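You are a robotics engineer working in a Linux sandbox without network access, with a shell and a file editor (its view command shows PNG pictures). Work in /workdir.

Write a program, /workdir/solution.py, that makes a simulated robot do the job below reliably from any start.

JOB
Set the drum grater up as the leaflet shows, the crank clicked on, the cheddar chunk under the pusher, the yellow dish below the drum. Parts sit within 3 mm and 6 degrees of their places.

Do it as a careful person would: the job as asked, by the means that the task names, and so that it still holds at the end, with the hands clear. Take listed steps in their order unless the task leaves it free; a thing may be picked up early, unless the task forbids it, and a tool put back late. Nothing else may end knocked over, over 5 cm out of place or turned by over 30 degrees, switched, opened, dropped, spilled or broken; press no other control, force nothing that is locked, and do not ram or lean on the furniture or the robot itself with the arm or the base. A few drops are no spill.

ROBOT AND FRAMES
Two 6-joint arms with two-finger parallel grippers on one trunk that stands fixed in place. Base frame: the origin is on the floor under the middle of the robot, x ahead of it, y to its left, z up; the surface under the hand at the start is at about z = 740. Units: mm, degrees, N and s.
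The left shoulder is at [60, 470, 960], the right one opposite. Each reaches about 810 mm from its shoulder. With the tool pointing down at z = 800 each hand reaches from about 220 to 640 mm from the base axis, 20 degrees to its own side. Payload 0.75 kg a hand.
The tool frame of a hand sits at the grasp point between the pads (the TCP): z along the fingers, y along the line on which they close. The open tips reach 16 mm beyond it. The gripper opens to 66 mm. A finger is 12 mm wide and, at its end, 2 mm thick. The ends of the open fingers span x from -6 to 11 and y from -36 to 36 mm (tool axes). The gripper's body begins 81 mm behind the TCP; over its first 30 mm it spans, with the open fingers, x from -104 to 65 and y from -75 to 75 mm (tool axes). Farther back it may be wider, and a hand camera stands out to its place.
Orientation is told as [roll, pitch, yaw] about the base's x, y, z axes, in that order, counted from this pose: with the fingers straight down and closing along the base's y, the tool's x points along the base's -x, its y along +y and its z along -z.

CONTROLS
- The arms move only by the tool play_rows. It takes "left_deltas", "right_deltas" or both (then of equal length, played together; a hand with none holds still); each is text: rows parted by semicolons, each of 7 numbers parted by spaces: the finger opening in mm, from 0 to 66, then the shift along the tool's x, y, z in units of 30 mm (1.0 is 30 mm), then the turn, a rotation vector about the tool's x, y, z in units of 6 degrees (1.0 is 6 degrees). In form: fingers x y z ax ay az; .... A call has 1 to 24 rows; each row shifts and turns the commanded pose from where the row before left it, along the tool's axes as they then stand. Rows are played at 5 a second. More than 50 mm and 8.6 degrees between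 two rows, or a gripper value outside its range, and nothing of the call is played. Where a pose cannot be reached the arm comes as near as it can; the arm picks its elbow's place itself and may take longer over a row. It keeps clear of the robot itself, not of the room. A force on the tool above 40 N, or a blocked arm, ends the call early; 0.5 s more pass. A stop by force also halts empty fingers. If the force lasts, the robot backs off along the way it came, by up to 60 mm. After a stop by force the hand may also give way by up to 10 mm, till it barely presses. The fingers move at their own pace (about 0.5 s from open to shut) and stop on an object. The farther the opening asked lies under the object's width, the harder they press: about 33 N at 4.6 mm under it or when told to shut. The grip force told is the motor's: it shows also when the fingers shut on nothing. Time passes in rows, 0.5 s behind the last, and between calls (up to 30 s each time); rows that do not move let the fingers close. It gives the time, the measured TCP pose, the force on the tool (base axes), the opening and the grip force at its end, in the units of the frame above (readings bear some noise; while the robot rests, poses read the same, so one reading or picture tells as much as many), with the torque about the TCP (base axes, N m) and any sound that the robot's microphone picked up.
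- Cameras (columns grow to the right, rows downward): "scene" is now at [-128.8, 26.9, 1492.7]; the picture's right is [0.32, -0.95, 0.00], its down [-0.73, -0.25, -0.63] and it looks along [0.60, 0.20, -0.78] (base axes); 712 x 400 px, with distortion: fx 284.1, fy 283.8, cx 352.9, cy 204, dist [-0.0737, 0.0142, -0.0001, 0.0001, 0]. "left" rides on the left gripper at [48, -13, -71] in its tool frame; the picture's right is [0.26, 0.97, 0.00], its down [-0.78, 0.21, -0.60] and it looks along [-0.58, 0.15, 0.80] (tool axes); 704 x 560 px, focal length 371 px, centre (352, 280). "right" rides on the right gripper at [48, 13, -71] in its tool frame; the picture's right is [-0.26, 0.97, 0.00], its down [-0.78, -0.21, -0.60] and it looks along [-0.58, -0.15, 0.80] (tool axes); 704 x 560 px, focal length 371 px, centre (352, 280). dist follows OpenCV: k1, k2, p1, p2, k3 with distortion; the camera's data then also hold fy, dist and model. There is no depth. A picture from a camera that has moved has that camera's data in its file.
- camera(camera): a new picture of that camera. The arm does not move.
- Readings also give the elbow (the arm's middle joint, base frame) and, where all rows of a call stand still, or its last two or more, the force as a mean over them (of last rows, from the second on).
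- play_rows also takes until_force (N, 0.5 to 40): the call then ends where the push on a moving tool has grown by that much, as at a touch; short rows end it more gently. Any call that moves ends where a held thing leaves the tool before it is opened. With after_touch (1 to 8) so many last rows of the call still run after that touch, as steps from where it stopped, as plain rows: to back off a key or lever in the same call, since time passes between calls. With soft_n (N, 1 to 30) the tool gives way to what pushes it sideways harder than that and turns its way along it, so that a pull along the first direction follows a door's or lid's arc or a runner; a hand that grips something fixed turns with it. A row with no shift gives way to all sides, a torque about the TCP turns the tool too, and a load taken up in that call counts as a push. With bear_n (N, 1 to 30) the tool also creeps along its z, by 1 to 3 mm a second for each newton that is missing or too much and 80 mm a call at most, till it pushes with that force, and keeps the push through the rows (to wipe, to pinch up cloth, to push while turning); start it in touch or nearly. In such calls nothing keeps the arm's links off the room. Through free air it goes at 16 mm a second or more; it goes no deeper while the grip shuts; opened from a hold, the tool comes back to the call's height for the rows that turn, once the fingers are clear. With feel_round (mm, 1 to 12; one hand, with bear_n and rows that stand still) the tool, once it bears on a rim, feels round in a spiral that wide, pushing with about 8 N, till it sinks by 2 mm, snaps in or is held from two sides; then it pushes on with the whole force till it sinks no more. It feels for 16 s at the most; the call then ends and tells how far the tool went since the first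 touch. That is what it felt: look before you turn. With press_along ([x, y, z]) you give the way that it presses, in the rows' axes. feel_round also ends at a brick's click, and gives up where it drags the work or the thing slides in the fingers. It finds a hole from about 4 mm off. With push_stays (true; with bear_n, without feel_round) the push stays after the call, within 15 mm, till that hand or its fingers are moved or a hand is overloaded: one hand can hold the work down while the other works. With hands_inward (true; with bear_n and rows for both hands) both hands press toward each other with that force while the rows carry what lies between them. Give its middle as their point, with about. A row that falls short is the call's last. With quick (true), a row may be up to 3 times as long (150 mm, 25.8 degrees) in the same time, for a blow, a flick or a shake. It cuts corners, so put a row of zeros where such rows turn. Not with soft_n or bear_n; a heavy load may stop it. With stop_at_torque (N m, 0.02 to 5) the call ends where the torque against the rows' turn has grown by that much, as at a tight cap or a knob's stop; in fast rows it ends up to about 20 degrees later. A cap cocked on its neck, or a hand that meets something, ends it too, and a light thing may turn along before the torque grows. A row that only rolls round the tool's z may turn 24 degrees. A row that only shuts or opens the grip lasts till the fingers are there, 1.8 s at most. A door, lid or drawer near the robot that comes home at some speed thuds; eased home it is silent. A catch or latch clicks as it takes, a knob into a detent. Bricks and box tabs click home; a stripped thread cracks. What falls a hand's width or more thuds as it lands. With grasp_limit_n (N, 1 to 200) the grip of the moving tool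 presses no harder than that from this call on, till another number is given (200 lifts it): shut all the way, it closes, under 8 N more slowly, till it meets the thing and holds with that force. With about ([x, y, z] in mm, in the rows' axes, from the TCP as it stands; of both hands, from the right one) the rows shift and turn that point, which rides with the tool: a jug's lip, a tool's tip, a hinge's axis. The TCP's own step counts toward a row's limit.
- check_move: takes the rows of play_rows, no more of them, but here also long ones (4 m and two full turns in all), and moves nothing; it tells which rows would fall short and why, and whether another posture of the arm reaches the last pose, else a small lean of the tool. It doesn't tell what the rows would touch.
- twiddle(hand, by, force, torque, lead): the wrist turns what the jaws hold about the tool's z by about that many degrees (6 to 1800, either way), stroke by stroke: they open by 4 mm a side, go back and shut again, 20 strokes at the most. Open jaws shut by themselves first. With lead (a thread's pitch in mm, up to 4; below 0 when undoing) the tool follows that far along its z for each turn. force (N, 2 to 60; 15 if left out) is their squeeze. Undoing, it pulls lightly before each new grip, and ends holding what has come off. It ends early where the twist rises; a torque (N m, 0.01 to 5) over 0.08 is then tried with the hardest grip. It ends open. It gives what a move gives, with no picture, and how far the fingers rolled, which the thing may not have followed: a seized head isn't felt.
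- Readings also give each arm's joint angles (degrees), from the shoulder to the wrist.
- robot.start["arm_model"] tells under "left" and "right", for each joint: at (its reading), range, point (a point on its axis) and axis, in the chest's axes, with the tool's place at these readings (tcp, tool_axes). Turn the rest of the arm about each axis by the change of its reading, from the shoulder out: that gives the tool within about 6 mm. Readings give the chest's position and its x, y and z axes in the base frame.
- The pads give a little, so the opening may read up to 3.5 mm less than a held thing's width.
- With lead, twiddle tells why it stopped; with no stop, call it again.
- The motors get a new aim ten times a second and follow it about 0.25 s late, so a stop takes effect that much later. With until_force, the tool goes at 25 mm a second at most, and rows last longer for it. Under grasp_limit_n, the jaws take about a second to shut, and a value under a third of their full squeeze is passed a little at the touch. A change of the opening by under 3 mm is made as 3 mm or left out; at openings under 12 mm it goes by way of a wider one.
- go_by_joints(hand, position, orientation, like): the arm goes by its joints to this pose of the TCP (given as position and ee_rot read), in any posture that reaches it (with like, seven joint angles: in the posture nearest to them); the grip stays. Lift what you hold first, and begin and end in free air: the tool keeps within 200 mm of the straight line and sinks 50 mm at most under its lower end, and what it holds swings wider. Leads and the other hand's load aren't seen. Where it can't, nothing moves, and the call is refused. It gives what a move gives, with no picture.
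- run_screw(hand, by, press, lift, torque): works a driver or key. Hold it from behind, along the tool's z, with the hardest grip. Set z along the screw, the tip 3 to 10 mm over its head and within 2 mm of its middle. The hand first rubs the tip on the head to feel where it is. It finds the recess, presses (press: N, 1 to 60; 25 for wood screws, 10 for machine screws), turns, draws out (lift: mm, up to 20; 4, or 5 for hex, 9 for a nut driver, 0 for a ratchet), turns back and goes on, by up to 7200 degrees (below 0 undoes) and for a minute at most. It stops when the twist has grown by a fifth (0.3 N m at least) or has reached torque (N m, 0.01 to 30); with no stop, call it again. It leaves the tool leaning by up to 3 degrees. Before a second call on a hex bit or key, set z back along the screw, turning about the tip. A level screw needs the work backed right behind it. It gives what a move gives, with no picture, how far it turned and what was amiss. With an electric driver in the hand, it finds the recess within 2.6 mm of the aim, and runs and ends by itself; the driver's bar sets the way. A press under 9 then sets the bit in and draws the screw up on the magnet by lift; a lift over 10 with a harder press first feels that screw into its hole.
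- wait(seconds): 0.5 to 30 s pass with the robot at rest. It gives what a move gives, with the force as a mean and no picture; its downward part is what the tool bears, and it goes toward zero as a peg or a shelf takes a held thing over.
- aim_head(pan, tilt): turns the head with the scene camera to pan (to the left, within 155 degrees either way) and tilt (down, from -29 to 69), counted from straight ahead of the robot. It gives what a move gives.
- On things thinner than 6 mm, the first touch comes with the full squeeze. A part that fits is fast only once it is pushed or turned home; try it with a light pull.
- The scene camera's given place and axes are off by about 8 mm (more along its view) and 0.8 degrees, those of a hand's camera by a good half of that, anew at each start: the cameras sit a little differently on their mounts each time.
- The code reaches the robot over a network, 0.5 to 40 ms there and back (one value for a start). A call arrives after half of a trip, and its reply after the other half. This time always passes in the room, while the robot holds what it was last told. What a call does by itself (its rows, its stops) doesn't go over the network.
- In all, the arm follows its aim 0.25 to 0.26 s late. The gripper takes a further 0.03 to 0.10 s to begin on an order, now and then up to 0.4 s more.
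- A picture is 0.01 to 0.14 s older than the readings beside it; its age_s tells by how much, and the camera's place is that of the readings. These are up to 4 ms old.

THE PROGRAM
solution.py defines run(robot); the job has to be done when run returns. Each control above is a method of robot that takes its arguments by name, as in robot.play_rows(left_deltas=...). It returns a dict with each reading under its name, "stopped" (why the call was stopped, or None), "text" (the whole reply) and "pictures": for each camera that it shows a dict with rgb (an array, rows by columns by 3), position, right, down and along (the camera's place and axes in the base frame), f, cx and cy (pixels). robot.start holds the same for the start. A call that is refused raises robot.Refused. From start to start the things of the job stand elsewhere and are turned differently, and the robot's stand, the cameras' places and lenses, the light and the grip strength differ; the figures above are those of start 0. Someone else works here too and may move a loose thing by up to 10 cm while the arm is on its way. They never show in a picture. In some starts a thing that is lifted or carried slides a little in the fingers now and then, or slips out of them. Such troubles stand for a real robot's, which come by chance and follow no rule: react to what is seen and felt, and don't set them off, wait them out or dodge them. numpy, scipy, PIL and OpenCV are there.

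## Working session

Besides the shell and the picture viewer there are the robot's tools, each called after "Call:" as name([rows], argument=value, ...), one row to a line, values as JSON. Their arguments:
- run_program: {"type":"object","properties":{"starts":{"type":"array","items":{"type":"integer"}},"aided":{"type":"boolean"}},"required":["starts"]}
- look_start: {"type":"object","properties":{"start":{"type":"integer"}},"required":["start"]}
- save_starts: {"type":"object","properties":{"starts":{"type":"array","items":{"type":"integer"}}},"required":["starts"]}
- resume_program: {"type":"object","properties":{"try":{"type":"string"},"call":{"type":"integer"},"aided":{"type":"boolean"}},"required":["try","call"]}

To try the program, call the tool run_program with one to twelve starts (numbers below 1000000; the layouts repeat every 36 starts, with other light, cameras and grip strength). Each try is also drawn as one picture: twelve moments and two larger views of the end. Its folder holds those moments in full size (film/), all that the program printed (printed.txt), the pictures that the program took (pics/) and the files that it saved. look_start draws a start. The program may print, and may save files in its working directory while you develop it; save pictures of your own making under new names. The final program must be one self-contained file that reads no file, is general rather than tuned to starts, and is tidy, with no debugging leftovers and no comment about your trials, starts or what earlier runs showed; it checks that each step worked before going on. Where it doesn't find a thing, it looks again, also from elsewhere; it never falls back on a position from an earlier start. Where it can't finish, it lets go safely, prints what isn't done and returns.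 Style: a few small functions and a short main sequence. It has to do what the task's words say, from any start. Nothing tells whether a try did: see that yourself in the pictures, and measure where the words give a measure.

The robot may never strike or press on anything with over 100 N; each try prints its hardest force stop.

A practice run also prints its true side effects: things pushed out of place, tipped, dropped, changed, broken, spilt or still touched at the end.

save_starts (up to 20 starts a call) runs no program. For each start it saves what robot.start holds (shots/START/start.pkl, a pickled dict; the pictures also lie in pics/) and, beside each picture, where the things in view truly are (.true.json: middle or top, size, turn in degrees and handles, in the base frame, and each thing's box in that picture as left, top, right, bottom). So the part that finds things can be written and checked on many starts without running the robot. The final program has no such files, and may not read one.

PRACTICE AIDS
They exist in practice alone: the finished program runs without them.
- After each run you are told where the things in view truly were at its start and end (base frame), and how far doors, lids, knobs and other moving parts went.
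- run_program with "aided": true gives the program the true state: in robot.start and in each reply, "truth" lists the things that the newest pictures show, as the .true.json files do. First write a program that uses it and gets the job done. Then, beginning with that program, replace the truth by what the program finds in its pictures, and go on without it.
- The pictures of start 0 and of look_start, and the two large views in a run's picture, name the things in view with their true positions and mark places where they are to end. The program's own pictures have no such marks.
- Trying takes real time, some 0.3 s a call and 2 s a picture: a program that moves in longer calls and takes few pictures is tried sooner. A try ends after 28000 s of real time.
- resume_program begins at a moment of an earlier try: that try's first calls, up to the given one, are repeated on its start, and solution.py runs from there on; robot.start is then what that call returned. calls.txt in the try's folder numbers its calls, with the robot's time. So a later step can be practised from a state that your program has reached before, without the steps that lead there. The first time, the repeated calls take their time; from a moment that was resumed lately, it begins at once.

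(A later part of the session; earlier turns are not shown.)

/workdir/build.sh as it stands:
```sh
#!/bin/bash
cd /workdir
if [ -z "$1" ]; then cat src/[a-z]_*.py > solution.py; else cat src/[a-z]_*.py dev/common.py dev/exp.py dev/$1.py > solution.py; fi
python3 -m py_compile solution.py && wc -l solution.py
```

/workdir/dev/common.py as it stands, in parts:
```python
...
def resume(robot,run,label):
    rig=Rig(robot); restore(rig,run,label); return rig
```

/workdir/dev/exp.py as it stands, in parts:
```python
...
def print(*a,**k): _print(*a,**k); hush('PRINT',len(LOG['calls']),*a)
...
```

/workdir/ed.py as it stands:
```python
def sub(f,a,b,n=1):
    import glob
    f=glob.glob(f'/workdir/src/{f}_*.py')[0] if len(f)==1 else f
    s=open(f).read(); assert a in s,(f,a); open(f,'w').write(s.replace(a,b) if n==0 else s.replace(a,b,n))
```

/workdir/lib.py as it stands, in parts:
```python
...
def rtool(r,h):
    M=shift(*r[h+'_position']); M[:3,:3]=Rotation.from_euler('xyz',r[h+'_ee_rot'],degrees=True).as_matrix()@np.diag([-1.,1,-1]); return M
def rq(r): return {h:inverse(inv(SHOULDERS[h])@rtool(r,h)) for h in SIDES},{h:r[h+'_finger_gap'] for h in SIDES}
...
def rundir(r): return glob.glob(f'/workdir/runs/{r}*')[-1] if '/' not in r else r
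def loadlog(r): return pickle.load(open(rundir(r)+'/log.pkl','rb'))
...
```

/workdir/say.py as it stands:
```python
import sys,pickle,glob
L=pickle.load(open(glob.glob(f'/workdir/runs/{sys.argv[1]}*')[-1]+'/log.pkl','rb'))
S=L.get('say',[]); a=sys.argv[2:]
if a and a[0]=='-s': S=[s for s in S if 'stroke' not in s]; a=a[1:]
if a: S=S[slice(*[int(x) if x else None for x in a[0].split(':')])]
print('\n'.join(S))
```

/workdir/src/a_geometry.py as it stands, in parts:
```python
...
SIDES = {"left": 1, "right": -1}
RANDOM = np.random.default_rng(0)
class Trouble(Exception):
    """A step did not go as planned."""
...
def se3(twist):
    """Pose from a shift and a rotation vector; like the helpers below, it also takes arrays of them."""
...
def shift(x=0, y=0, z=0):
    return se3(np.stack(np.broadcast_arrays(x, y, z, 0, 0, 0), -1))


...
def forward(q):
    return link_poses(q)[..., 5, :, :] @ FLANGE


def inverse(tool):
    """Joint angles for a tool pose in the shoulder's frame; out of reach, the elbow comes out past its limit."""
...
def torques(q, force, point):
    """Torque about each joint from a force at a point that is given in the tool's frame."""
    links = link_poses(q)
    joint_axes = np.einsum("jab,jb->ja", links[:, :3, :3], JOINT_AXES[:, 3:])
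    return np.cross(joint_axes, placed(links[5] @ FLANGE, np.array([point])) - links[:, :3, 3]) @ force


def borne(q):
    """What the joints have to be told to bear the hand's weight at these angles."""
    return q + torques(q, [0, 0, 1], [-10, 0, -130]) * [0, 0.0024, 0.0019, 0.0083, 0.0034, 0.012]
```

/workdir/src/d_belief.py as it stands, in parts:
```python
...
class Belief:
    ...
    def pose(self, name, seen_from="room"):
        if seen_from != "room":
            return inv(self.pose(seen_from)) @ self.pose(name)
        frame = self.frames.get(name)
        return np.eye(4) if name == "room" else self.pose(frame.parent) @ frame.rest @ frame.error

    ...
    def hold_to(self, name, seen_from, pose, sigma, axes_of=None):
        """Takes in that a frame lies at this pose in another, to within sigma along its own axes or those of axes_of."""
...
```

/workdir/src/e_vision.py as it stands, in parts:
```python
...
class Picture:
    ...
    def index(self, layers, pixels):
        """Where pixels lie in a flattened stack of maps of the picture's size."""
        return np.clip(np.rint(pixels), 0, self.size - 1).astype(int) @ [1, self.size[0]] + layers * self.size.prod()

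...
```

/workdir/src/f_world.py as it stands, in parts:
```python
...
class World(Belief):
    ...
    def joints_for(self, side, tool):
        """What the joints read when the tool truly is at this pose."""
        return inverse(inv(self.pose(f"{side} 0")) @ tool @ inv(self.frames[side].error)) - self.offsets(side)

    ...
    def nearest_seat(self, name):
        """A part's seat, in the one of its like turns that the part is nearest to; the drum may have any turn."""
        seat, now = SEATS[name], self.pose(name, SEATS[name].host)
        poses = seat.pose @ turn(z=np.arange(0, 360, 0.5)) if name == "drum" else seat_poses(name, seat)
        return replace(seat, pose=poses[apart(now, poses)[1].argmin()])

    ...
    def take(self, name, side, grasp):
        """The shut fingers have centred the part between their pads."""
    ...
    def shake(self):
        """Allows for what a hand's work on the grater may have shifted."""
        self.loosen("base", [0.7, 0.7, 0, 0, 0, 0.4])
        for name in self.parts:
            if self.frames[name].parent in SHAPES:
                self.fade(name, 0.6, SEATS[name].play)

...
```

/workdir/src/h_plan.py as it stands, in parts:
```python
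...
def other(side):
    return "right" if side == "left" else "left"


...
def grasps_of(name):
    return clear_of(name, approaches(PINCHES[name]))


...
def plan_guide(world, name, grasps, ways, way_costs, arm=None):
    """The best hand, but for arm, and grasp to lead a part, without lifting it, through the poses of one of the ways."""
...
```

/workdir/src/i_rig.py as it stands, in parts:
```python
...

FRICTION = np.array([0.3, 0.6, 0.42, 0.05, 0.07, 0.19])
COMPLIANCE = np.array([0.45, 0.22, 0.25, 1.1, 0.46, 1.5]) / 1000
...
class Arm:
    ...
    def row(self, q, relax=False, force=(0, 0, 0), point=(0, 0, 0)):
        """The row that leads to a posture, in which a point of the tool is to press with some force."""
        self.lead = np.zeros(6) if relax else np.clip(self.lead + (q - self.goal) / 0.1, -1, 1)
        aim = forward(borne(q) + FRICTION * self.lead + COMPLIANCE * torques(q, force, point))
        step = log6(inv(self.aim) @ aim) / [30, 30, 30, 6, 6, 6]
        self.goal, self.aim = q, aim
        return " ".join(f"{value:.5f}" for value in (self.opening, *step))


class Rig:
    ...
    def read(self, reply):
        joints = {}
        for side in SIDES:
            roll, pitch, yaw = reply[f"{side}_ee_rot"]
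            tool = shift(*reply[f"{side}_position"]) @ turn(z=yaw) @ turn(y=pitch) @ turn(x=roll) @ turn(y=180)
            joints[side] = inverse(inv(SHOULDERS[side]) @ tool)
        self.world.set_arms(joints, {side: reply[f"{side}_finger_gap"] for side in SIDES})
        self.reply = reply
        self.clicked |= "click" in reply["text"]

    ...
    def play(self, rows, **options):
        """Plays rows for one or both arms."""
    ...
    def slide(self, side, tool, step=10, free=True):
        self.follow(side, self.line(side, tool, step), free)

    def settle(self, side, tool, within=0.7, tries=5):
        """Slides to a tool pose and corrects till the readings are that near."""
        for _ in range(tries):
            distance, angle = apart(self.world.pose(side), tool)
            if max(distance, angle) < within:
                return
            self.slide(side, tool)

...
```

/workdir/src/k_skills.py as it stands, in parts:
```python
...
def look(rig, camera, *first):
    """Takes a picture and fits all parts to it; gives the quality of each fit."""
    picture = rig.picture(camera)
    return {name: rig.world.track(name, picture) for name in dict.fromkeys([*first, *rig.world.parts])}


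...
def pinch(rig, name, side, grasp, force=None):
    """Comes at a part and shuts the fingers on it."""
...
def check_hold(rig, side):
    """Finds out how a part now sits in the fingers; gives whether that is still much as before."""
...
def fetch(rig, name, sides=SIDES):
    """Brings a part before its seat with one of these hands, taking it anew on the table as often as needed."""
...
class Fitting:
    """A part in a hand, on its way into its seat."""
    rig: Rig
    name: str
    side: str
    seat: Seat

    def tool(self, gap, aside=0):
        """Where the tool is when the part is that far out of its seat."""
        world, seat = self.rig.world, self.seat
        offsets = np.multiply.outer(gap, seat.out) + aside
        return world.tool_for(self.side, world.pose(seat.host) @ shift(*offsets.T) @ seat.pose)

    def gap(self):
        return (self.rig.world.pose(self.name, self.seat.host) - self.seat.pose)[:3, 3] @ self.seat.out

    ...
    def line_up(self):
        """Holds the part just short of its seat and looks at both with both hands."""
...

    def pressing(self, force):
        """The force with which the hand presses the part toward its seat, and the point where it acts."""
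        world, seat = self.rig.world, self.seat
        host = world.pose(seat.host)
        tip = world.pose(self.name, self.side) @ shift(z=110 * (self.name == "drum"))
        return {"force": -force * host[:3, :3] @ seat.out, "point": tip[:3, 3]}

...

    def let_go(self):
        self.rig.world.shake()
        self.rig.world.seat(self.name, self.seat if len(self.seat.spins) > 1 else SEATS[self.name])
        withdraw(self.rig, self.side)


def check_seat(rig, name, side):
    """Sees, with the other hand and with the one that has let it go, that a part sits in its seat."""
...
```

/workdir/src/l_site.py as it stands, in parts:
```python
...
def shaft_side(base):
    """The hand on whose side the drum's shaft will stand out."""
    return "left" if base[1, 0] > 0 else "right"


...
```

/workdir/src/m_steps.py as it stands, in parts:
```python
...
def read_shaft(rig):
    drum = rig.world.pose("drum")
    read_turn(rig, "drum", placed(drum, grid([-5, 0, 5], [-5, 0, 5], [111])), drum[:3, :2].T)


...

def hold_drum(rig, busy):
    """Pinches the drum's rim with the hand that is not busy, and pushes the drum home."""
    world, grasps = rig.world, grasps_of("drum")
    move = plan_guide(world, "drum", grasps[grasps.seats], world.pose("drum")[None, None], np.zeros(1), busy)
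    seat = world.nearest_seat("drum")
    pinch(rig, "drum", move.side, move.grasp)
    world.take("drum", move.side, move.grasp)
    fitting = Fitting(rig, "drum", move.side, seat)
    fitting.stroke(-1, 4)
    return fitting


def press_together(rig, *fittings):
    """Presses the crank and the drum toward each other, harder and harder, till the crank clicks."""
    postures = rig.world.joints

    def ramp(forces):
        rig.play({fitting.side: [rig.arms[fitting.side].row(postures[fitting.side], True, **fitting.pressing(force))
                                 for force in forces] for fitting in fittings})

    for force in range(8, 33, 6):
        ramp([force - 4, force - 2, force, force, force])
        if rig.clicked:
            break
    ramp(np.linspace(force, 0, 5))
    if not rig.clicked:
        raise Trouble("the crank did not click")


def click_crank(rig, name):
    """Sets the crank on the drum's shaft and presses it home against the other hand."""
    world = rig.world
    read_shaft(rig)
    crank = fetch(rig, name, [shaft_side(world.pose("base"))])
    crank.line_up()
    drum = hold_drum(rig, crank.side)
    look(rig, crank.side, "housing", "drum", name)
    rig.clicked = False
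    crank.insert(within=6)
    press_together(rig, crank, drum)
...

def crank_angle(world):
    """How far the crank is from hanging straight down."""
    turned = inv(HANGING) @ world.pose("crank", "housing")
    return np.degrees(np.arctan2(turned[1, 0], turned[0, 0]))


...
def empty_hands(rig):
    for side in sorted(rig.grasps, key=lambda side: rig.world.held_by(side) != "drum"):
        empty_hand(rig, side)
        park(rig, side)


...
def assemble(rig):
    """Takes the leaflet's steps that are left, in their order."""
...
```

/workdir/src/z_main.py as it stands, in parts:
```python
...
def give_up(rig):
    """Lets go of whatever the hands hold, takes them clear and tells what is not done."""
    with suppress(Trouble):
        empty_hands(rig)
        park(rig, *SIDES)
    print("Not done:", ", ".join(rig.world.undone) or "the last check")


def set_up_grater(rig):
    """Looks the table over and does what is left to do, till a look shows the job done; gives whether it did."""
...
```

Call:
resume_program(try="023_start47", call=138)

```text
start 47: the program ran to its end; ended at 440 s after 85 calls; force stops 0; side effects: gr drum is still touched; gr crank is still touched; picture: runs/024_start47/film.png
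truly, at the start (base frame, mm): grater base middle [492.0, 114.0, 760.0], turned -89.0 degrees; grater column middle [375.0, -106.0, 777.0], turned 43.0 degrees; grater housing middle [447.0, 312.0, 790.0], turned -140.0 degrees; shredding drum middle [360.0, 192.0, 795.0], turned -122.0 degrees; cheddar chunk middle [397.0, -11.0, 761.0], turned 103.0 degrees; feed chute middle [303.0, -30.0, 770.0], turned -79.0 degrees; food pusher middle [310.0, 78.0, 773.0], turned -46.0 degrees; yellow dish middle [306.0, 326.0, 761.0], turned 84.0 degrees; grater crank middle [458.0, -107.0, 752.0], turned -85.0 degrees; cinnamon tin middle [435.0, 420.0, 748.0], turned 0.0 degrees
truly, at the end (base frame, mm): grater base middle [492.0, 114.0, 760.0], turned -89.0 degrees; grater column middle [494.0, 74.0, 794.0], turned 91.0 degrees; grater housing middle [497.0, 71.0, 863.0], turned -89.0 degrees; shredding drum middle [497.0, 71.0, 868.0], turned -169.0 degrees; cheddar chunk middle [397.0, -11.0, 761.0], turned 103.0 degrees; feed chute middle [303.0, -30.0, 770.0], turned -79.0 degrees; food pusher middle [310.0, 78.0, 773.0], turned -46.0 degrees; yellow dish middle [306.0, 326.0, 761.0], turned 84.0 degrees; grater crank middle [484.0, 5.0, 894.0], turned -170.0 degrees; leaflet middle [766.0, 78.0, 873.0], turned -86.0 degrees; cinnamon tin middle [435.0, 420.0, 748.0], turned 0.0 degrees; yellow mailer right inner wall middle [391.0, 527.0, 741.0], turned to 0.0 degrees (shut 90.0, open 0.0)
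truly, parts that move: yellow mailer right inner wall turns from 90 (shut) to 0 (open) degrees: 0 at the start, 0 to 0 on the way, 0 at the end; yellow mailer right wall top turns from 90 (shut) to 0 (open) degrees: 0 at the start, 0 to 0 on the way, 0 at the end; yellow mailer right outer wall turns from 90 (shut) to 0 (open) degrees: -0 at the start, -0 to -0 on the way, -0 at the end; yellow mailer right back ear turns from 90 (shut) to 0 (open) degrees: 0 at the start, 0 to 0 on the way, 0 at the end; yellow mailer right front ear turns from 90 (shut) to 0 (open) degrees: -0 at the start, -0 to -0 on the way, -0 at the end; yellow mailer right lid wing turns from 90 (shut) to 0 (open) degrees: 0 at the start, 0 to 0 on the way, 0 at the end
Traceback (most recent call last):
  File "solution.py", line 2119, in run
    try: dev(spy)
         ~~~^^^^^
  File "solution.py", line 2163, in dev
    rig=resume(robot,'023_start47','drum'); assemble(rig)
                                            ~~~~~~~~^^^^^
  File "solution.py", line 2033, in assemble
    STEPS.get(name, fit)(rig, name)
    ~~~~~~~~~~~~~~~~~~~~^^^^^^^^^^^
  File "solution.py", line 1957, in click_crank
    press_together(rig, crank, drum)
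    ~~~~~~~~~~~~~~^^^^^^^^^^^^^^^^^^
  File "solution.py", line 1944, in press_together
    raise Trouble("the crank did not click")
<run_path>.Trouble: the crank did not click
```

```bash
cd /workdir && python3 say.py 024 | cut -c1-200; python3 show.py 024 l | tail -12
```

```text
  turn drum lead 85
plan crank right 172 tilt 42 45 w 22.0 sk 0 at 68.2 4.2 42.5 to [533. -54. 740.]
 [153] hold crank True 20.4 q0.95 0.7 0.1 -0.3 0.0 0.2 0.3
 [156] hold crank True 20.4 q0.98 1.0 0.2 -0.5 -0.0 -0.8 0.3
[161 t=334] == down
plan crank right 2 tilt 30 63 w 24.2 sk 0 at 6.6 0.0 17.4 to [505.  30. 865.]
 [171] hold crank True 23.2 q0.99 -0.6 0.2 0.2 0.2 0.2 -0.1
 [174] hold crank True 23.2 q0.94 -0.5 0.2 0.2 0.3 -0.7 0.1
[174 t=357] == fetched crank
 [178] lined 3.1 0.7 20.0 0.1 0.5 -0.1 sd 0.4 0.3 0.3 0.5 0.3 1.4
guide drum left 0 tilt 17 sk 0
  [189] stroke -1.0 F4: -3.3 1.2 5.7 0.1 -0.7 0.3 | 2.7 -1.2 -0.1
  [192] stroke 11.8 F0: 0.3 -1.1 14.0 -0.1 0.2 0.0 | 1.0 0.4 -1.8
  [193] stroke 9.0 F5: 1.9 -1.1 14.3 -0.4 0.4 0.2 | 1.7 -0.8 -2.8
 [194] hold crank True 23.2 q0.96 -0.6 0.1 0.2 0.7 -0.8 0.2
 [195] DRAWN OUT crank
  [199] stroke 10.5 F0: -3.6 -0.9 15.2 -0.2 0.4 -0.2 | -6.4 -4.6 -0.8
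  [200] stroke 10.2 F5: -1.8 0.0 15.3 -0.4 0.4 -0.2 | 0.2 -2.2 -1.0
 [201] hold crank True 23.2 q0.94 -0.6 0.2 0.1 0.8 -1.2 0.2
 [202] DRAWN OUT crank
  [206] stroke 12.9 F0: -2.0 1.6 14.9 0.1 -0.0 -0.2 | 0.6 -0.4 -1.2
  [207] stroke 9.9 F5: 0.8 0.7 15.1 -0.2 0.4 -0.4 | -0.6 -2.7 -1.9
 [208] hold crank True 23.2 q0.95 -0.5 0.2 0.0 0.4 -1.0 0.1
 [209] DRAWN OUT crank
  [213] stroke 10.1 F0: -0.8 -1.1 14.7 -0.2 0.5 0.0 | 3.9 0.4 -2.6
  [214] stroke 9.7 F5: 3.1 -0.3 4.4 0.0 -0.5 0.4 | 1.4 1.2 -0.2
  [215] stroke -0.6 F0: 1.7 -0.5 2.2 -0.2 0.1 -0.0 | -2.7 -2.1 -0.2
  [216] stroke -1.0 F5: 1.7 0.1 2.2 -0.1 0.3 -0.0 | 0.3 -0.3 -3.3
 [217] hold crank True 23.2 q0.96 -0.5 0.2 0.0 -0.3 -0.7 -0.1
[221] TEXT None heard: snap
183 left dru0.69 bas0.96 hou0.94 cra0.74
190 right hou0.26 cra0.95 bas0.71 dis0.89 col0.99
194 right cra0.96
196 left dru0.63 bas0.98 hou0.91 col1.00
197 right cra0.95 bas0.78 hou0.98 dis0.88 col0.96
201 right cra0.94
203 left dru0.66 cra0.79 bas0.97 hou0.80 col0.78
204 right cra0.93 bas0.80 hou1.00 dis0.93 col0.99
208 right cra0.95
210 left dru0.71 cra0.71 bas0.98 hou0.86 col0.99
211 right cra0.95 bas0.79 hou0.98 dis0.95 col0.97
217 right cra0.96
```

View /workdir/runs/024_start47/film.png

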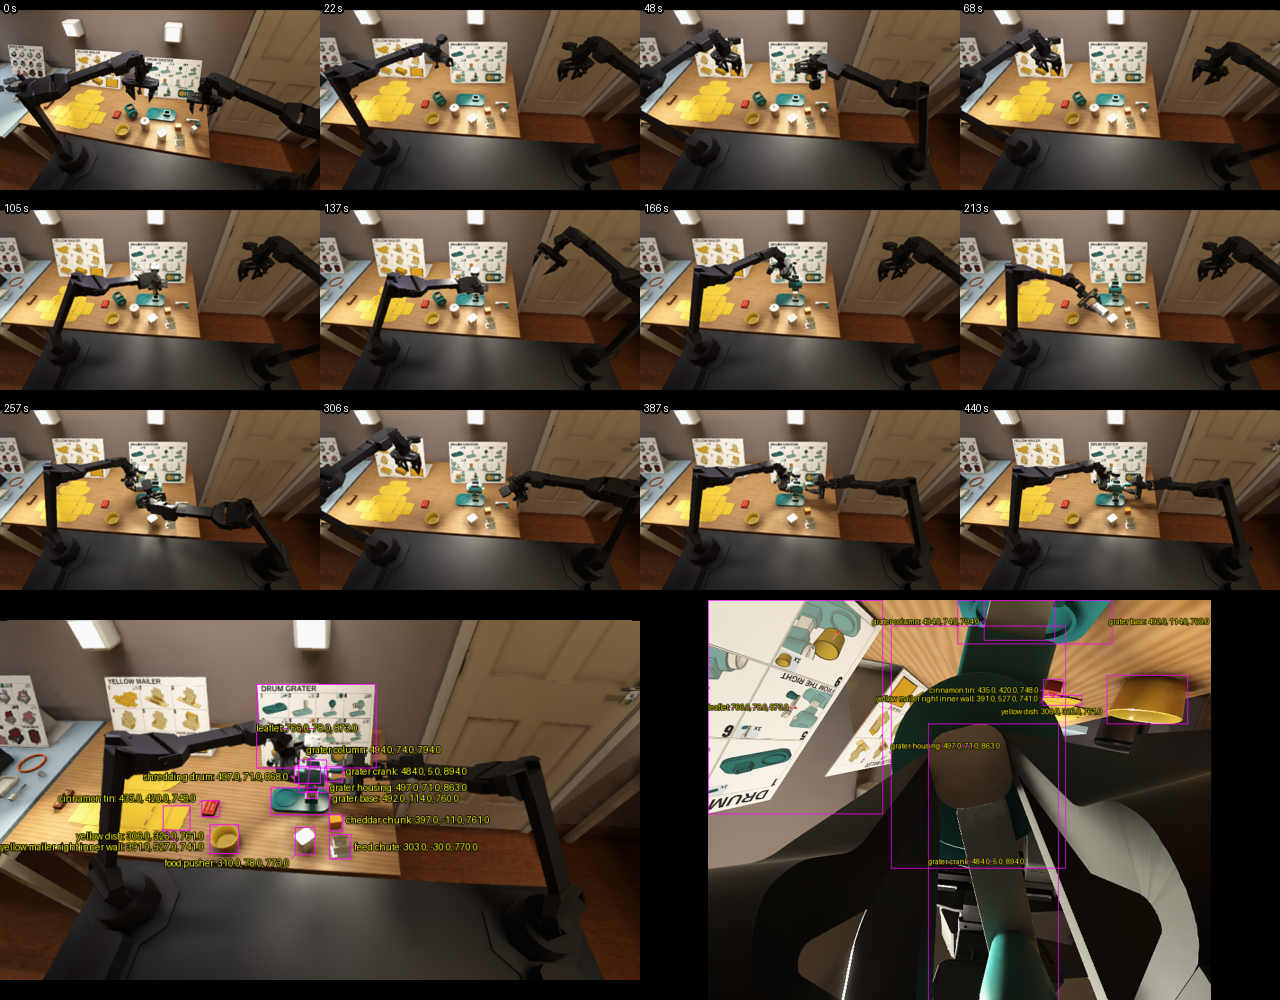

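```bash
cd /workdir && cat > t.py <<'E'
from lib import *
L=loadlog(sys.argv[1]); a,b=int(sys.argv[2]),int(sys.argv[3]); h=sys.argv[4]; prev=None
for n,name,kw,r in L['calls']:
    if name!='play_rows': continue
    q=rq(r)[0][h]
    if a<=n<=b and h+'_deltas' in kw:
        rows=np.array([list(map(float,x.split())) for x in kw[h+'_deltas'].split(';')]); M=np.eye(4)
        for x in rows: M=M@se3(x[1:]*[30,30,30,6,6,6])
        cmd=inverse(forward(borne(prev))@M)-borne(prev)
        print(n,len(rows),'cmd',cmd,'got',q-prev,'tool',(rtool(r,h)[:3,3]-tp).round(1),r[h+'_force'])
    prev=q; tp=rtool(r,h)[:3,3]
print(q)
E
python3 t.py 024 190 224 right
```

```text
191 5 cmd [ 0.03 -0.89  0.64 -0.4  -0.84  0.11] got [ 0.01 -0.23  0.66  0.03 -0.96 -0.14] tool [ 0.6 -2.6 -3.1] [5.3, 3.2, -1.7]
192 7 cmd [ 0.54 -0.28 -0.72 -1.2  -0.34  1.21] got [ 0.36 -0.48 -0.51 -1.34 -0.38  1.27] tool [-0.7  3.1  5.7] [1.0, 0.4, -1.8]
193 18 cmd [ 0.77  0.33 -0.69  0.04 -0.08  0.31] got [ 0.17  0.33 -0.81 -0.35 -0.23  0.49] tool [1.6 2.6 0.9] [1.7, -0.8, -2.8]
195 7 cmd [-1.64 -0.69  1.15 -1.2   0.67  0.08] got [-0.8  -0.71  1.29 -1.15  0.79 -0.02] tool [-1.1 -8.8 -1.9] [-3.5, -1.1, -2.2]
198 8 cmd [-0.29  2.69 -0.6   7.58  2.74 -6.82] got [-0.22  2.2  -0.56  7.93  2.65 -6.89] tool [ 2.5  6.2 -2. ] [-4.6, -2.3, 0.1]
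199 7 cmd [ 0.47  1.19 -1.36 -0.35 -0.37  0.81] got [ 0.02  1.38 -1.26 -0.62 -0.33  0.93] tool [ 2.9  1.4 -8.6] [-6.4, -4.6, -0.8]
200 18 cmd [ 0.57  0.04 -0.29  0.01  0.05  0.14] got [ 0.15  0.3  -0.69 -0.24  0.02  0.45] tool [0.6 2.5 0.8] [0.2, -2.2, -1.0]
202 7 cmd [-1.66 -0.34  1.01 -0.69  0.93 -0.44] got [-1.   -0.19  1.1  -0.25  1.07 -1.28] tool [ 0.8 -9.2 -3.8] [0.3, 0.2, -2.1]
205 5 cmd [ 0.4   0.14  0.57  2.85  0.18 -2.2 ] got [ 0.46 -0.04  0.58  2.87 -0.1  -1.77] tool [-1.7  3.6  1.9] [3.2, 2.4, -1.1]
206 7 cmd [ 0.5  -0.21 -0.43 -0.34 -0.28  0.67] got [ 0.31 -0.11 -0.09 -0.15  0.02  0.32] tool [-2.3  2.7  1.5] [0.6, -0.4, -1.2]
207 18 cmd [ 0.8   0.17 -0.62 -0.07 -0.16  0.42] got [ 0.14  0.2  -1.01 -0.94 -0.26  1.5 ] tool [1.8 2.6 2.1] [-0.6, -2.7, -1.9]
209 7 cmd [-1.62 -0.35  1.02 -0.78  0.7  -0.36] got [-0.75 -0.17  1.06 -0.59  0.76 -0.8 ] tool [-0.6 -7.7 -4.8] [-0.6, -1.4, -2.0]
212 5 cmd [ 0.57 -0.18  0.71  2.22 -0.45 -1.39] got [ 0.67 -0.34  0.58  2.57 -0.46 -1.63] tool [-2.3  4.8  3.9] [4.8, 3.8, -2.4]
213 7 cmd [ 0.5   0.32 -1.01 -0.21 -0.83  0.84] got [ 0.18 -0.04 -0.41 -0.33 -1.12  0.75] tool [2.8 0.9 0.6] [3.9, 0.4, -2.6]
214 18 cmd [ 0.58  0.05 -0.33 -0.02  0.03  0.18] got [ 0.78  0.31 -0.94  0.48  0.12 -0.1 ] tool [-3.   8.5  3.8] [1.4, 1.2, -0.2]
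215 7 cmd [ 0.38  0.65 -1.46 -0.78 -1.01  1.45] got [ 0.3   0.46 -1.2  -1.38 -0.73  2.02] tool [ 1.5  3.4 -1. ] [-2.7, -2.1, -0.2]
216 18 cmd [ 0.55  0.24 -0.76 -0.4   0.11  0.57] got [ 0.14  0.52 -0.89 -0.42 -0.11  0.46] tool [ 1.2  2.5 -0.8] [0.3, -0.3, -3.3]
218 5 cmd [ 1.06 -0.19 -0.25  0.09  0.16  0.09] got [ 0.01 -0.01 -0.04 -0.07  0.   -0.32] tool [0.  0.1 0.2] [-1.5, -6.6, -2.0]
219 5 cmd [ 1.26 -0.11 -0.24  0.23  0.24 -0.  ] got [-0.05 -0.04  0.11  0.18  0.02 -0.09] tool [ 0.2 -0.5  0.1] [6.0, -5.8, -3.7]
220 5 cmd [ 1.27 -0.09 -0.24  0.23  0.24  0.  ] got [-0.03  0.02 -0.09  0.03 -0.01  0.13] tool [0.6 0.  0.4] [1.3, -13.1, -3.2]
221 5 cmd [ 1.28 -0.07 -0.25  0.22  0.25  0.01] got [ 0.02 -0.06  0.15  0.44 -0.03 -0.2 ] tool [0.  0.  0.4] [-0.2, -17.3, -2.7]
222 5 cmd [ 1.29 -0.04 -0.25  0.2   0.24  0.03] got [-0.01 -0.04 -0.   -0.05  0.07  0.28] tool [-0.1  0.   0.5] [-2.7, -22.0, -4.0]
223 5 cmd [-6.83  0.32  1.48 -1.21 -1.32 -0.16] got [ 0.11  0.08 -0.16  0.03 -0.11 -0.07] tool [-0.1  1.1  0.1] [6.5, 5.9, -3.1]
[  35.48   46.85   78.18   98.53   40.24 -145.24]
```

```bash
cd /workdir && cat > fr.py <<'E'
from lib import *
from scipy.optimize import least_squares
def data(runs,h):
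    calls=[]
    for r,a,b in runs: calls+=[c for c in loadlog(r)['calls'] if a<c[0]<=b]
    M=np.eye(4); out=[]; prev=None
    for n,name,kw,r in calls:
        if name!='play_rows': continue
        q=rq(r)[0][h]
        if h+'_deltas' in kw:
            rows=np.array([list(map(float,x.split())) for x in kw[h+'_deltas'].split(';')]); Ms=[]
            for x in rows: M=M@se3(x[1:]*[30,30,30,6,6,6]); Ms.append(M)
            if prev is not None and 4<=len(rows)<=14 and np.abs(rows[-2,1:]).max()<1e-4 and np.abs(rows[-3,1:]).max()<1e-4: out.append((n,Ms[-2],Ms[-1],q,prev,r[h+'_finger_gap']))
        prev=q
    return out
def fit(D,h,q0):
    lead,rel,q,prev=(np.array([d[k] for d in D]) for k in (1,2,3,4))
    C0=forward(borne(q0)); B=np.array([borne(x) for x in q]); G=B-q
    s=np.sign(inverse(C0@lead)-inverse(C0@rel)); ok=(np.abs(q-prev)>.4)&(s==np.sign(q-prev))&(np.abs(q-prev)<25)
    def res(p):
        e=inverse(C0@se3(p[:6])@lead)-B; return (e-s*(p[6:12]+p[12:18]*(np.abs(G)-np.abs(G).mean(0)))-p[18:24]*G),e
    p=least_squares(lambda p:np.r_[res(p)[0][ok],p[:6]*.02,p[12:]*.1],np.zeros(24),loss='soft_l1',f_scale=.15).x
    r=res(p)[0]; print(h,ok.sum(0),'F',p[6:12],'dF/dG',p[12:18],'G',np.abs(G).mean(0),'dG',p[18:24],'mad',np.array([1.5*np.median(np.abs(r[ok[:,j],j])) for j in range(6)]))
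if __name__=='__main__':
  for runs in ([('023',0,138),('024',0,99999)],[('023',0,600)],[('017',0,999)],[('012_start54',0,999)]):
    if len(runs)>1: pass
    for h in SIDES:
        D=data(runs,h); s=int(rundir(runs[0][0]).split('start')[-1])
        L=loadlog(runs[0][0]); q0=L['pics'][0]['world']['joints'][h]
        if len(D)>8: fit(D,h,q0)
    print()
E
python3 fr.py
```

```text
left [32 49 52 30 44 36] F [0.38 0.77 0.47 0.02 0.1  0.36] dF/dG [ 0.    0.77  0.64  0.77  0.3  -0.31] G [0.   1.19 0.53 0.19 0.07 0.01] dG [-0.    0.28  0.31  0.48  0.63 -0.04] mad [0.06 0.13 0.2  0.17 0.15 0.21]
right [16 22 27 21 22 19] F [0.3  0.75 0.51 0.02 0.06 0.16] dF/dG [-0.    0.96  0.24 -0.43  0.45 -0.3 ] G [0.   1.2  0.52 0.25 0.08 0.03] dG [ 0.    0.37  0.13 -0.15  0.41  0.2 ] mad [0.17 0.13 0.12 0.19 0.1  0.2 ]

left [61 64 78 58 68 36] F [0.4  0.72 0.51 0.04 0.19 0.37] dF/dG [-0.    0.58  0.75  0.63 -0.19 -0.28] G [0.   1.07 0.55 0.16 0.06 0.01] dG [ 0.    0.18 -0.42 -0.06  0.33 -0.02] mad [0.1  0.14 0.25 0.14 0.2  0.21]
right [61 65 60 61 65 38] F [0.3  0.43 0.4  0.09 0.04 0.3 ] dF/dG [ 0.    0.61  0.76 -0.05  0.07 -1.24] G [0.   1.02 0.57 0.23 0.05 0.03] dG [ 0.   -0.16 -0.08 -0.26  1.43  0.68] mad [0.16 0.27 0.34 0.18 0.17 0.16]

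left [ 8 18  5  4 18 17] F [0.23 0.77 0.26 0.09 0.1  0.19] dF/dG [ 0.   -0.05  0.62 -0.16  0.59  0.42] G [0.   1.21 0.49 0.26 0.07 0.01] dG [-0.   -0.02  0.71  1.08  0.61 -0.1 ] mad [0.03 0.23 0.25 0.02 0.15 0.2 ]

left [ 8 36 64 33 63 45] F [0.32 0.84 0.31 0.03 0.07 0.29] dF/dG [-0.    0.86  1.75  0.34  1.41 -0.01] G [0.   1.32 0.57 0.17 0.04 0.  ] dG [ 0.    0.09 -0.25  0.31 -0.48  0.06] mad [0.23 0.23 0.36 0.14 0.26 0.19]
```

```bash
cd /workdir && cat > t.py <<'E'
from fr import *
S=[]
for runs in ([('023',0,138),('024',0,99999)],[('017',0,999)],[('012_start54',0,999)],[('016',0,999)],[('012_start51',0,999)]):
    for h in SIDES:
        D=data(runs,h)
        if len(D)<10: continue
        q0=loadlog(runs[0][0])['pics'][0]['world']['joints'][h]
        lead,rel,q,prev=(np.array([d[k] for d in D]) for k in (1,2,3,4)); C0=forward(borne(q0)); B=np.array([borne(x) for x in q]); G=B-q
        s=np.sign(inverse(C0@lead)-inverse(C0@rel)); ok=(np.abs(q-prev)>.4)&(s==np.sign(q-prev))&(np.abs(q-prev).max(1)<25)[:,None]
        S.append((runs[0][0],h,C0,lead,B,G,s,ok))
def res(p):
    return [((inverse(C0@se3(p[18+6*k:24+6*k])@lead)-B)-s*(p[:6]+p[6:12]*np.abs(G))-p[12:18]*G) for k,(_,_,C0,lead,B,G,s,ok) in enumerate(S)]
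p=least_squares(lambda p:np.r_[np.concatenate([r[x[-1]] for r,x in zip(res(p),S)]),p[18:]*.02,p[6:18]*.3],np.zeros(18+6*len(S)),loss='soft_l1',f_scale=.12).x
print('F0',p[:6],'b',p[6:12],'dG',p[12:18])
for r,x in zip(res(p),S):
    ok,s=x[-1],x[-2]; print(x[:2],ok.sum(0),'extra F',np.array([np.median((r*s)[ok[:,j],j]) for j in range(6)]),'mad',np.array([1.5*np.median(np.abs(r[ok[:,j],j])) for j in range(6)]))
E
python3 t.py 2>&1 | grep -v Warn
```

```text
F0 [0.29 0.15 0.47 0.1  0.08 0.25] b [ 0.    0.56 -0.12 -0.21  0.26 -0.31] dG [ 0.    0.24 -0.13  0.09  0.46 -0.23]
('023', 'left') [28 45 48 26 41 36] extra F [ 0.06 -0.02  0.09 -0.    0.02  0.11] mad [0.1  0.13 0.29 0.15 0.17 0.3 ]
('023', 'right') [13 18 24 18 18 19] extra F [-0.01 -0.03  0.11 -0.04 -0.02 -0.06] mad [0.14 0.1  0.18 0.26 0.12 0.24]
('017', 'left') [ 7 17  5  4 16 17] extra F [-0.08 -0.01 -0.18  0.04  0.01 -0.  ] mad [0.12 0.31 0.27 0.06 0.13 0.22]
('012_start54', 'left') [ 6 33 61 30 59 44] extra F [-0.02 -0.03 -0.09 -0.02  0.    0.05] mad [0.29 0.21 0.37 0.2  0.27 0.21]
('016', 'left') [ 6 18  4  1 19 13] extra F [-0.06 -0.03 -0.04  0.04  0.08  0.04] mad [0.1  0.14 0.09 0.05 0.15 0.18]
('012_start51', 'left') [ 7 36 44 48 61 55] extra F [-0.07  0.13 -0.08  0.   -0.04 -0.09] mad [0.11 0.34 0.4  0.13 0.27 0.27]
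```

```bash
cd /workdir && python3 - <<'E'
from ed import sub
sub('a','[0, 0.0024, 0.0019, 0.0083, 0.0034, 0.012]','[0, 0.0028, 0.0019, 0.0083, 0.0034, 0.012]')
sub('i','FRICTION = np.array([0.3, 0.6, 0.42, 0.05, 0.07, 0.19])','FRICTION = np.array([0.3, 0.15, 0.42, 0.05, 0.08, 0.22])\nLOAD_FRICTION = np.array([0, 0.48, 0, 0, 0, 0])')
sub('i','''        aim = forward(borne(q) + FRICTION * self.lead + COMPLIANCE * torques(q, force, point))
''','''        friction = FRICTION + LOAD_FRICTION * np.abs(borne(q) - q)
        aim = forward(borne(q) + friction * self.lead + COMPLIANCE * torques(q, force, point))
''')
sub('i','''self.clicked |= "click" in reply["text"]''','''self.clicked |= "snap" in reply["text"] or "click" in reply["text"]''')
s=open('src/k_skills.py').read()
a=s.index('    def pressing(self, force):'); b=s.index('    def let_go(self):')
s=s[:a]+'''    def row(self, q, push, aside=0, relax=False):
        """The row to a posture in which the hand pushes the part's leading end toward its seat, and aside."""
        world, seat = self.rig.world, self.seat
        force = world.pose(seat.host)[:3, :3] @ (aside - np.multiply(push, seat.out))
        tip = world.pose(self.name, self.side) @ shift(z=110 * (self.name == "drum"))
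        return self.rig.arms[self.side].row(q, relax, force, tip[:3, 3])

    def brace(self, pushes):
        return [self.row(self.rig.arms[self.side].goal, push, relax=True) for push in pushes]

    def stroke(self, end, force):
        """Moves the part in to this gap; with a force, it also presses on and feels round in a spiral."""
        spread = np.r_[np.zeros(4), np.linspace(0.2, 1, 16 if force else 0), np.zeros(3)]
        rows = np.arange(len(spread))
        phase, pushes = RANDOM.uniform(0, 7) + 1.1 * rows, force * np.interp(rows, [2, 6, 21, 22], [0, 1, 1, 0.4])
        spiral = np.c_[np.cos(phase), np.sin(phase), 0 * phase] @ self.seat.pose[:3, :3].T * spread[:, None]
        path = self.rig.world.joints_for(self.side, self.tool(np.interp(rows, [-1, 3], [self.gap(), end]), 2.5 * spiral))
        lines = {self.side: list(map(self.row, path, pushes, 0.25 * force * spiral, rows == rows[-1]))}
        if self.backing:
            lines[self.backing.side] = self.backing.brace(pushes * (rows < rows[-1]))
        self.rig.play(lines)

    def work_in(self):
        """Goes in stroke by stroke till the part is home or stuck; gives the gap that is left."""
        rig, depth, stalls = self.rig, self.seat.depth, 0
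        rig.slide(self.side, self.tool(depth + 2.5), 2.5)
        rig.settle(self.side, self.tool(depth + 2.5), 1, 3)
        while (before := self.gap()) > 1 and stalls < 3 and not rig.clicked:
            self.stroke(max(before - 5, -1), (0, 2.5, 5)[stalls])
            gained = before - self.gap()
            stalls = 0 if gained > 3 else stalls + (gained < 1.2 or not stalls)
        check_hold(rig, self.side)
        return self.gap()

    def draw_out(self):
        self.rig.slide(self.side, self.tool(self.seat.depth + 9), 3, free=False)
        self.rig.world.shake()

    def insert(self, within=2.5):
        """Works the part in; where it catches, draws it out and takes a new look."""
        rig, helper = self.rig, other(self.side)
        rig.clicked = False
        for attempt in range(8):
            if self.work_in() < within or rig.clicked:
                return
            self.draw_out()
            if attempt % 2 and not self.backing:
                self.line_up()
            else:
                for camera in (helper, self.side):
                    look(rig, camera, self.seat.host, self.name)
        raise Trouble(f"the {self.name} does not go in")

'''+s[b:]
s=s.replace('''    """A part in a hand, on its way into its seat."""
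    rig: Rig
    name: str
    side: str
    seat: Seat
''','''    """A part in a hand, on its way into its seat; as its backing, the other hand may hold the host against it."""
    rig: Rig
    name: str
    side: str
    seat: Seat
    backing: "Fitting" = None
''')
open('src/k_skills.py','w').write(s)
s=open('src/m_steps.py').read()
a=s.index('def hold_drum'); b=s.index('def crank_angle')
s=s[:a]+'''def hold_drum(rig, busy):
    """Pinches the drum's rim with the hand that is not busy."""
    world, grasps = rig.world, grasps_of("drum")
    move = plan_guide(world, "drum", grasps[grasps.seats], world.pose("drum")[None, None], np.zeros(1), busy)
    seat = world.nearest_seat("drum")
    pinch(rig, "drum", move.side, move.grasp)
    world.take("drum", move.side, move.grasp)
    world.shake()
    world.hold_to("drum", "housing", seat.pose, [0.5, 0.5, 2, 0.5, 0.5, 5])
    look(rig, move.side, "drum")
    return Fitting(rig, "drum", move.side, seat)


def press_together(rig, *fittings):
    """Presses the crank and the drum toward each other, harder and harder, till the crank clicks."""
    force = 2
    while not rig.clicked and force < 42:
        force += 5
        rig.play({fitting.side: fitting.brace(force + np.array([-3, -1, 0, 0, 0])) for fitting in fittings})
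    rig.play({fitting.side: fitting.brace(np.linspace(force, 0, 6)) for fitting in fittings})
    if not rig.clicked:
        raise Trouble("the crank did not click")


def click_crank(rig, name):
    """Sets the crank on the drum's shaft and presses it home against the other hand."""
    read_shaft(rig)
    crank = fetch(rig, name, [shaft_side(rig.world.pose("base"))])
    crank.line_up()
    crank.backing = hold_drum(rig, crank.side)
    look(rig, crank.side, "housing", "drum", name)
    crank.insert(within=6)
    press_together(rig, crank, crank.backing)
    crank.let_go()
    crank.backing.let_go()
    check_seat(rig, name, crank.side)


'''+s[b:]
open('src/m_steps.py','w').write(s)
E
cat > dev/e1.py <<'E'
def dev(robot):
    rig=resume(robot,'024_start47','fetched crank'); w=rig.world
    seat=w.nearest_seat('crank'); crank=Fitting(rig,'crank','right',seat); name='crank'
    crank.line_up()
    crank.backing = hold_drum(rig, crank.side)
    look(rig, crank.side, "housing", "drum", name)
    crank.insert(within=6)
    press_together(rig, crank, crank.backing)
    crank.let_go()
    crank.backing.let_go()
    check_seat(rig, name, crank.side)
    assemble(rig)
E
./build.sh e1; sed -n '170,178p' runs/024_start47/calls.txt | cut -c1-100
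```

```text
2173 solution.py
170 350.4 s play_rows
171 350.4 s camera
172 355.9 s play_rows
173 357.0 s play_rows
174 357.0 s camera
175 358.6 s play_rows
176 364.3 s play_rows
177 364.3 s camera
178 364.5 s camera
```

Call:
resume_program(try="024_start47", call=174)

```text
start 47: the program ran to its end; ended at 513 s after 73 calls; force stops 0; side effects: none; picture: runs/025_start47/film.png
truly, at the start (base frame, mm): grater base middle [492.0, 114.0, 760.0], turned -89.0 degrees; grater column middle [375.0, -106.0, 777.0], turned 43.0 degrees; grater housing middle [447.0, 312.0, 790.0], turned -140.0 degrees; shredding drum middle [360.0, 192.0, 795.0], turned -122.0 degrees; cheddar chunk middle [397.0, -11.0, 761.0], turned 103.0 degrees; feed chute middle [303.0, -30.0, 770.0], turned -79.0 degrees; food pusher middle [310.0, 78.0, 773.0], turned -46.0 degrees; yellow dish middle [306.0, 326.0, 761.0], turned 84.0 degrees; grater crank middle [458.0, -107.0, 752.0], turned -85.0 degrees; cinnamon tin middle [435.0, 420.0, 748.0], turned 0.0 degrees
truly, at the end (base frame, mm): grater base middle [492.0, 114.0, 760.0], turned -89.0 degrees; grater column middle [493.0, 74.0, 793.0], turned 91.0 degrees; grater housing middle [493.0, 74.0, 861.0], turned -88.0 degrees; shredding drum middle [493.0, 75.0, 865.0], turned 180.0 degrees; cheddar chunk middle [375.0, -105.0, 761.0], turned 102.0 degrees; feed chute middle [303.0, -30.0, 770.0], turned -79.0 degrees; food pusher middle [310.0, 78.0, 773.0], turned -46.0 degrees; yellow dish middle [306.0, 326.0, 761.0], turned 84.0 degrees; grater crank middle [493.0, 11.0, 831.0], turned 179.0 degrees; leaflet middle [766.0, 78.0, 873.0], turned -86.0 degrees
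truly, parts that move: yellow mailer right inner wall turns from 90 (shut) to 0 (open) degrees: 0 at the start, 0 to 0 on the way, 0 at the end; yellow mailer right wall top turns from 90 (shut) to 0 (open) degrees: 0 at the start, 0 to 0 on the way, 0 at the end; yellow mailer right outer wall turns from 90 (shut) to 0 (open) degrees: -0 at the start, -0 to -0 on the way, -0 at the end; yellow mailer right back ear turns from 90 (shut) to 0 (open) degrees: 0 at the start, 0 to 0 on the way, 0 at the end; yellow mailer right front ear turns from 90 (shut) to 0 (open) degrees: -0 at the start, -0 to -0 on the way, -0 at the end; yellow mailer right lid wing turns from 90 (shut) to 0 (open) degrees: 0 at the start, 0 to 0 on the way, 0 at the end
Traceback (most recent call last):
  File "solution.py", line 2119, in run
    try: dev(spy)
         ~~~^^^^^
  File "solution.py", line 2173, in dev
    assemble(rig)
    ~~~~~~~~^^^^^
  File "solution.py", line 2033, in assemble
    STEPS.get(name, fit)(rig, name)
    ~~~~~~~~~~~~~~~~~~~~^^^^^^^^^^^
  File "solution.py", line 1899, in fit
    fitting = fetch(rig, name)
  File "solution.py", line 2128, in g
    r=f(*a,**k); after(r,*a,**k); return r
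  File "solution.py", line 1656, in fetch
    if not held and not pick(rig, name, move.side, move.grasp):
                        ~~~~^^^^^^^^^^^^^^^^^^^^^^^^^^^^^^^^^^
  File "solution.py", line 1616, in pick
    pinch(rig, name, side, grasp)
    ~~~~~^^^^^^^^^^^^^^^^^^^^^^^^
  File "solution.py", line 1580, in pinch
    raise Trouble(f"the {name} is not where it was")
<run_path>.Trouble: the cheddar is not where it was
```

```bash
cd /workdir && python3 say.py 025 | cut -c1-200; python3 show.py 025 l | tail -12
```

```text
 [179] lined 2.3 0.3 20.3 0.4 0.4 -0.2 sd 0.4 0.3 0.3 0.5 0.4 1.2
guide drum left 0 tilt 17 sk 0
  [196] stroke 10.8 F0: -4.3 1.6 15.0 -0.2 0.5 -0.8 | 0.5 -0.5 -1.0
  [197] stroke 10.0 F2.5: -0.0 0.2 5.5 0.5 -0.3 -0.2 | -3.5 -2.0 0.5
  [198] stroke 0.5 F0: -1.9 1.0 3.0 -0.3 0.2 -0.6 | -1.5 -2.3 -1.1
  [199] stroke -1.0 F2.5: -1.5 0.8 2.3 0.2 0.1 0.3 | 1.8 0.5 -0.8
  [200] stroke -1.0 F5: -2.8 1.6 1.7 -0.7 -0.2 -0.7 | 4.9 0.4 -1.5
 [201] hold crank True 23.2 q0.96 -0.5 0.2 0.1 -0.0 -1.4 0.0
[205] TEXT None heard: snap
 [212] seated crank -0.0 0.1 0.9 -0.4 -0.2 2.2
[212 t=433] == crank
guide crank right 0 tilt 45 sk 0
turned -4.652156460722413
[229 t=477] == turned
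guide crank right 0 tilt 45 sk 0
turned -2.292526050863175
[244 t=503] == turned
plan cheddar left 1 tilt 29 30 w 38 sk 0 at 0.0 0.9 40.6 to [504.  72. 894.]
190 left bas0.70 hou0.95
191 right hou0.98 cra0.97 bas0.67 dis0.74 col1.00
201 right cra0.96
211 left dru0.54 bas0.94 hou0.81 dis0.70 pus0.79
212 right cra0.89 bas0.65 hou0.95 dis0.75 col1.00
216 right cra0.91 hou0.86 che0.89 pus0.95
218 right cra0.92 hou0.87 che0.95 pus0.92
229 right hou0.97 cra0.94 bas0.89 che0.89 col0.84
231 right cra0.91 bas0.82 che0.79 pus0.95
233 right cra0.94 bas0.91 che0.72 pus0.91
244 right hou0.97 cra0.96 bas0.79 col0.84
247 left che0.10 bas0.88 hou0.81 cra0.89 col0.94
```

```bash
cd /workdir && cat > res.sh <<'E'
#!/bin/bash
# res.sh RUN N [code]
cd /workdir
echo "def dev(robot):
    rig=resume(robot,'$1',$2); w=rig.world
    ${3:-carry_on(rig)}" > dev/r.py; ./build.sh r
E
chmod +x res.sh; cat >> dev/exp.py <<'E'
def carry_on(rig):
    try: empty_hands(rig); assemble(rig)
    except Trouble as e: print('first:',e)
    if not set_up_grater(rig): give_up(rig)
E
./res.sh 025 244
```

```text
2168 solution.py
```

Call:
resume_program(try="025_start47", call=244)

```text
start 47: the program ran to its end; ended at 1029 s after 264 calls; force stops 0; side effects: gr dish is still touched; picture: runs/026_start47/film.png
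truly, at the start (base frame, mm): grater base middle [492.0, 114.0, 760.0], turned -89.0 degrees; grater column middle [375.0, -106.0, 777.0], turned 43.0 degrees; grater housing middle [447.0, 312.0, 790.0], turned -140.0 degrees; shredding drum middle [360.0, 192.0, 795.0], turned -122.0 degrees; cheddar chunk middle [397.0, -11.0, 761.0], turned 103.0 degrees; feed chute middle [303.0, -30.0, 770.0], turned -79.0 degrees; food pusher middle [310.0, 78.0, 773.0], turned -46.0 degrees; yellow dish middle [306.0, 326.0, 761.0], turned 84.0 degrees; grater crank middle [458.0, -107.0, 752.0], turned -85.0 degrees; cinnamon tin middle [435.0, 420.0, 748.0], turned 0.0 degrees
truly, at the end (base frame, mm): grater base middle [489.0, 98.0, 760.0], turned -87.0 degrees; grater column middle [491.0, 57.0, 793.0], turned 93.0 degrees; grater housing middle [491.0, 57.0, 861.0], turned -87.0 degrees; shredding drum middle [491.0, 58.0, 865.0], turned 179.0 degrees; cheddar chunk middle [491.0, 57.0, 914.0], turned 93.0 degrees; feed chute middle [491.0, 57.0, 930.0], turned -87.0 degrees; food pusher middle [490.0, 56.0, 968.0], turned 93.0 degrees; yellow dish middle [395.0, -70.0, 839.0], turned 3.0 degrees; grater crank middle [494.0, -6.0, 831.0], turned 176.0 degrees; leaflet middle [766.0, 78.0, 873.0], turned -86.0 degrees; yellow mailer right inner wall middle [391.0, 527.0, 741.0], turned to 0.0 degrees (shut 90.0, open 0.0)
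truly, parts that move: yellow mailer right inner wall turns from 90 (shut) to 0 (open) degrees: 0 at the start, 0 to 0 on the way, 0 at the end; yellow mailer right wall top turns from 90 (shut) to 0 (open) degrees: 0 at the start, 0 to 0 on the way, 0 at the end; yellow mailer right outer wall turns from 90 (shut) to 0 (open) degrees: -0 at the start, -0 to -0 on the way, -0 at the end; yellow mailer right back ear turns from 90 (shut) to 0 (open) degrees: 0 at the start, 0 to 0 on the way, 0 at the end; yellow mailer right front ear turns from 90 (shut) to 0 (open) degrees: -0 at the start, -0 to -0 on the way, -0 at the end; yellow mailer right lid wing turns from 90 (shut) to 0 (open) degrees: 0 at the start, 0 to 0 on the way, 0 at the end; yellow mailer front wall turns from 90 (shut) to 0 (open) degrees: 0 at the start, 0 to 0 on the way, 0 at the end
first: the cheddar is not where it was
Looking again: the dish does not go in.
Looking again: stopped in row 8 (left hand): the arm was blocked; the commanded pose is now the measured one.
Looking again: a pose is out of reach.
Looking again: a pose is out of reach.
Looking again: a pose is out of reach.
Looking again: a pose is out of reach.
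Looking again: a pose is out of reach.
Looking again: a pose is out of reach.
Looking again: a pose is out of reach.
Looking again: no free way for the left arm.
Looking again: a pose is out of reach.
Looking again: a pose is out of reach.
Looking again: a pose is out of reach.
Looking again: a pose is out of reach.
Looking again: no free way for the left arm.
Looking again: a pose is out of reach.
Not done: dish
```

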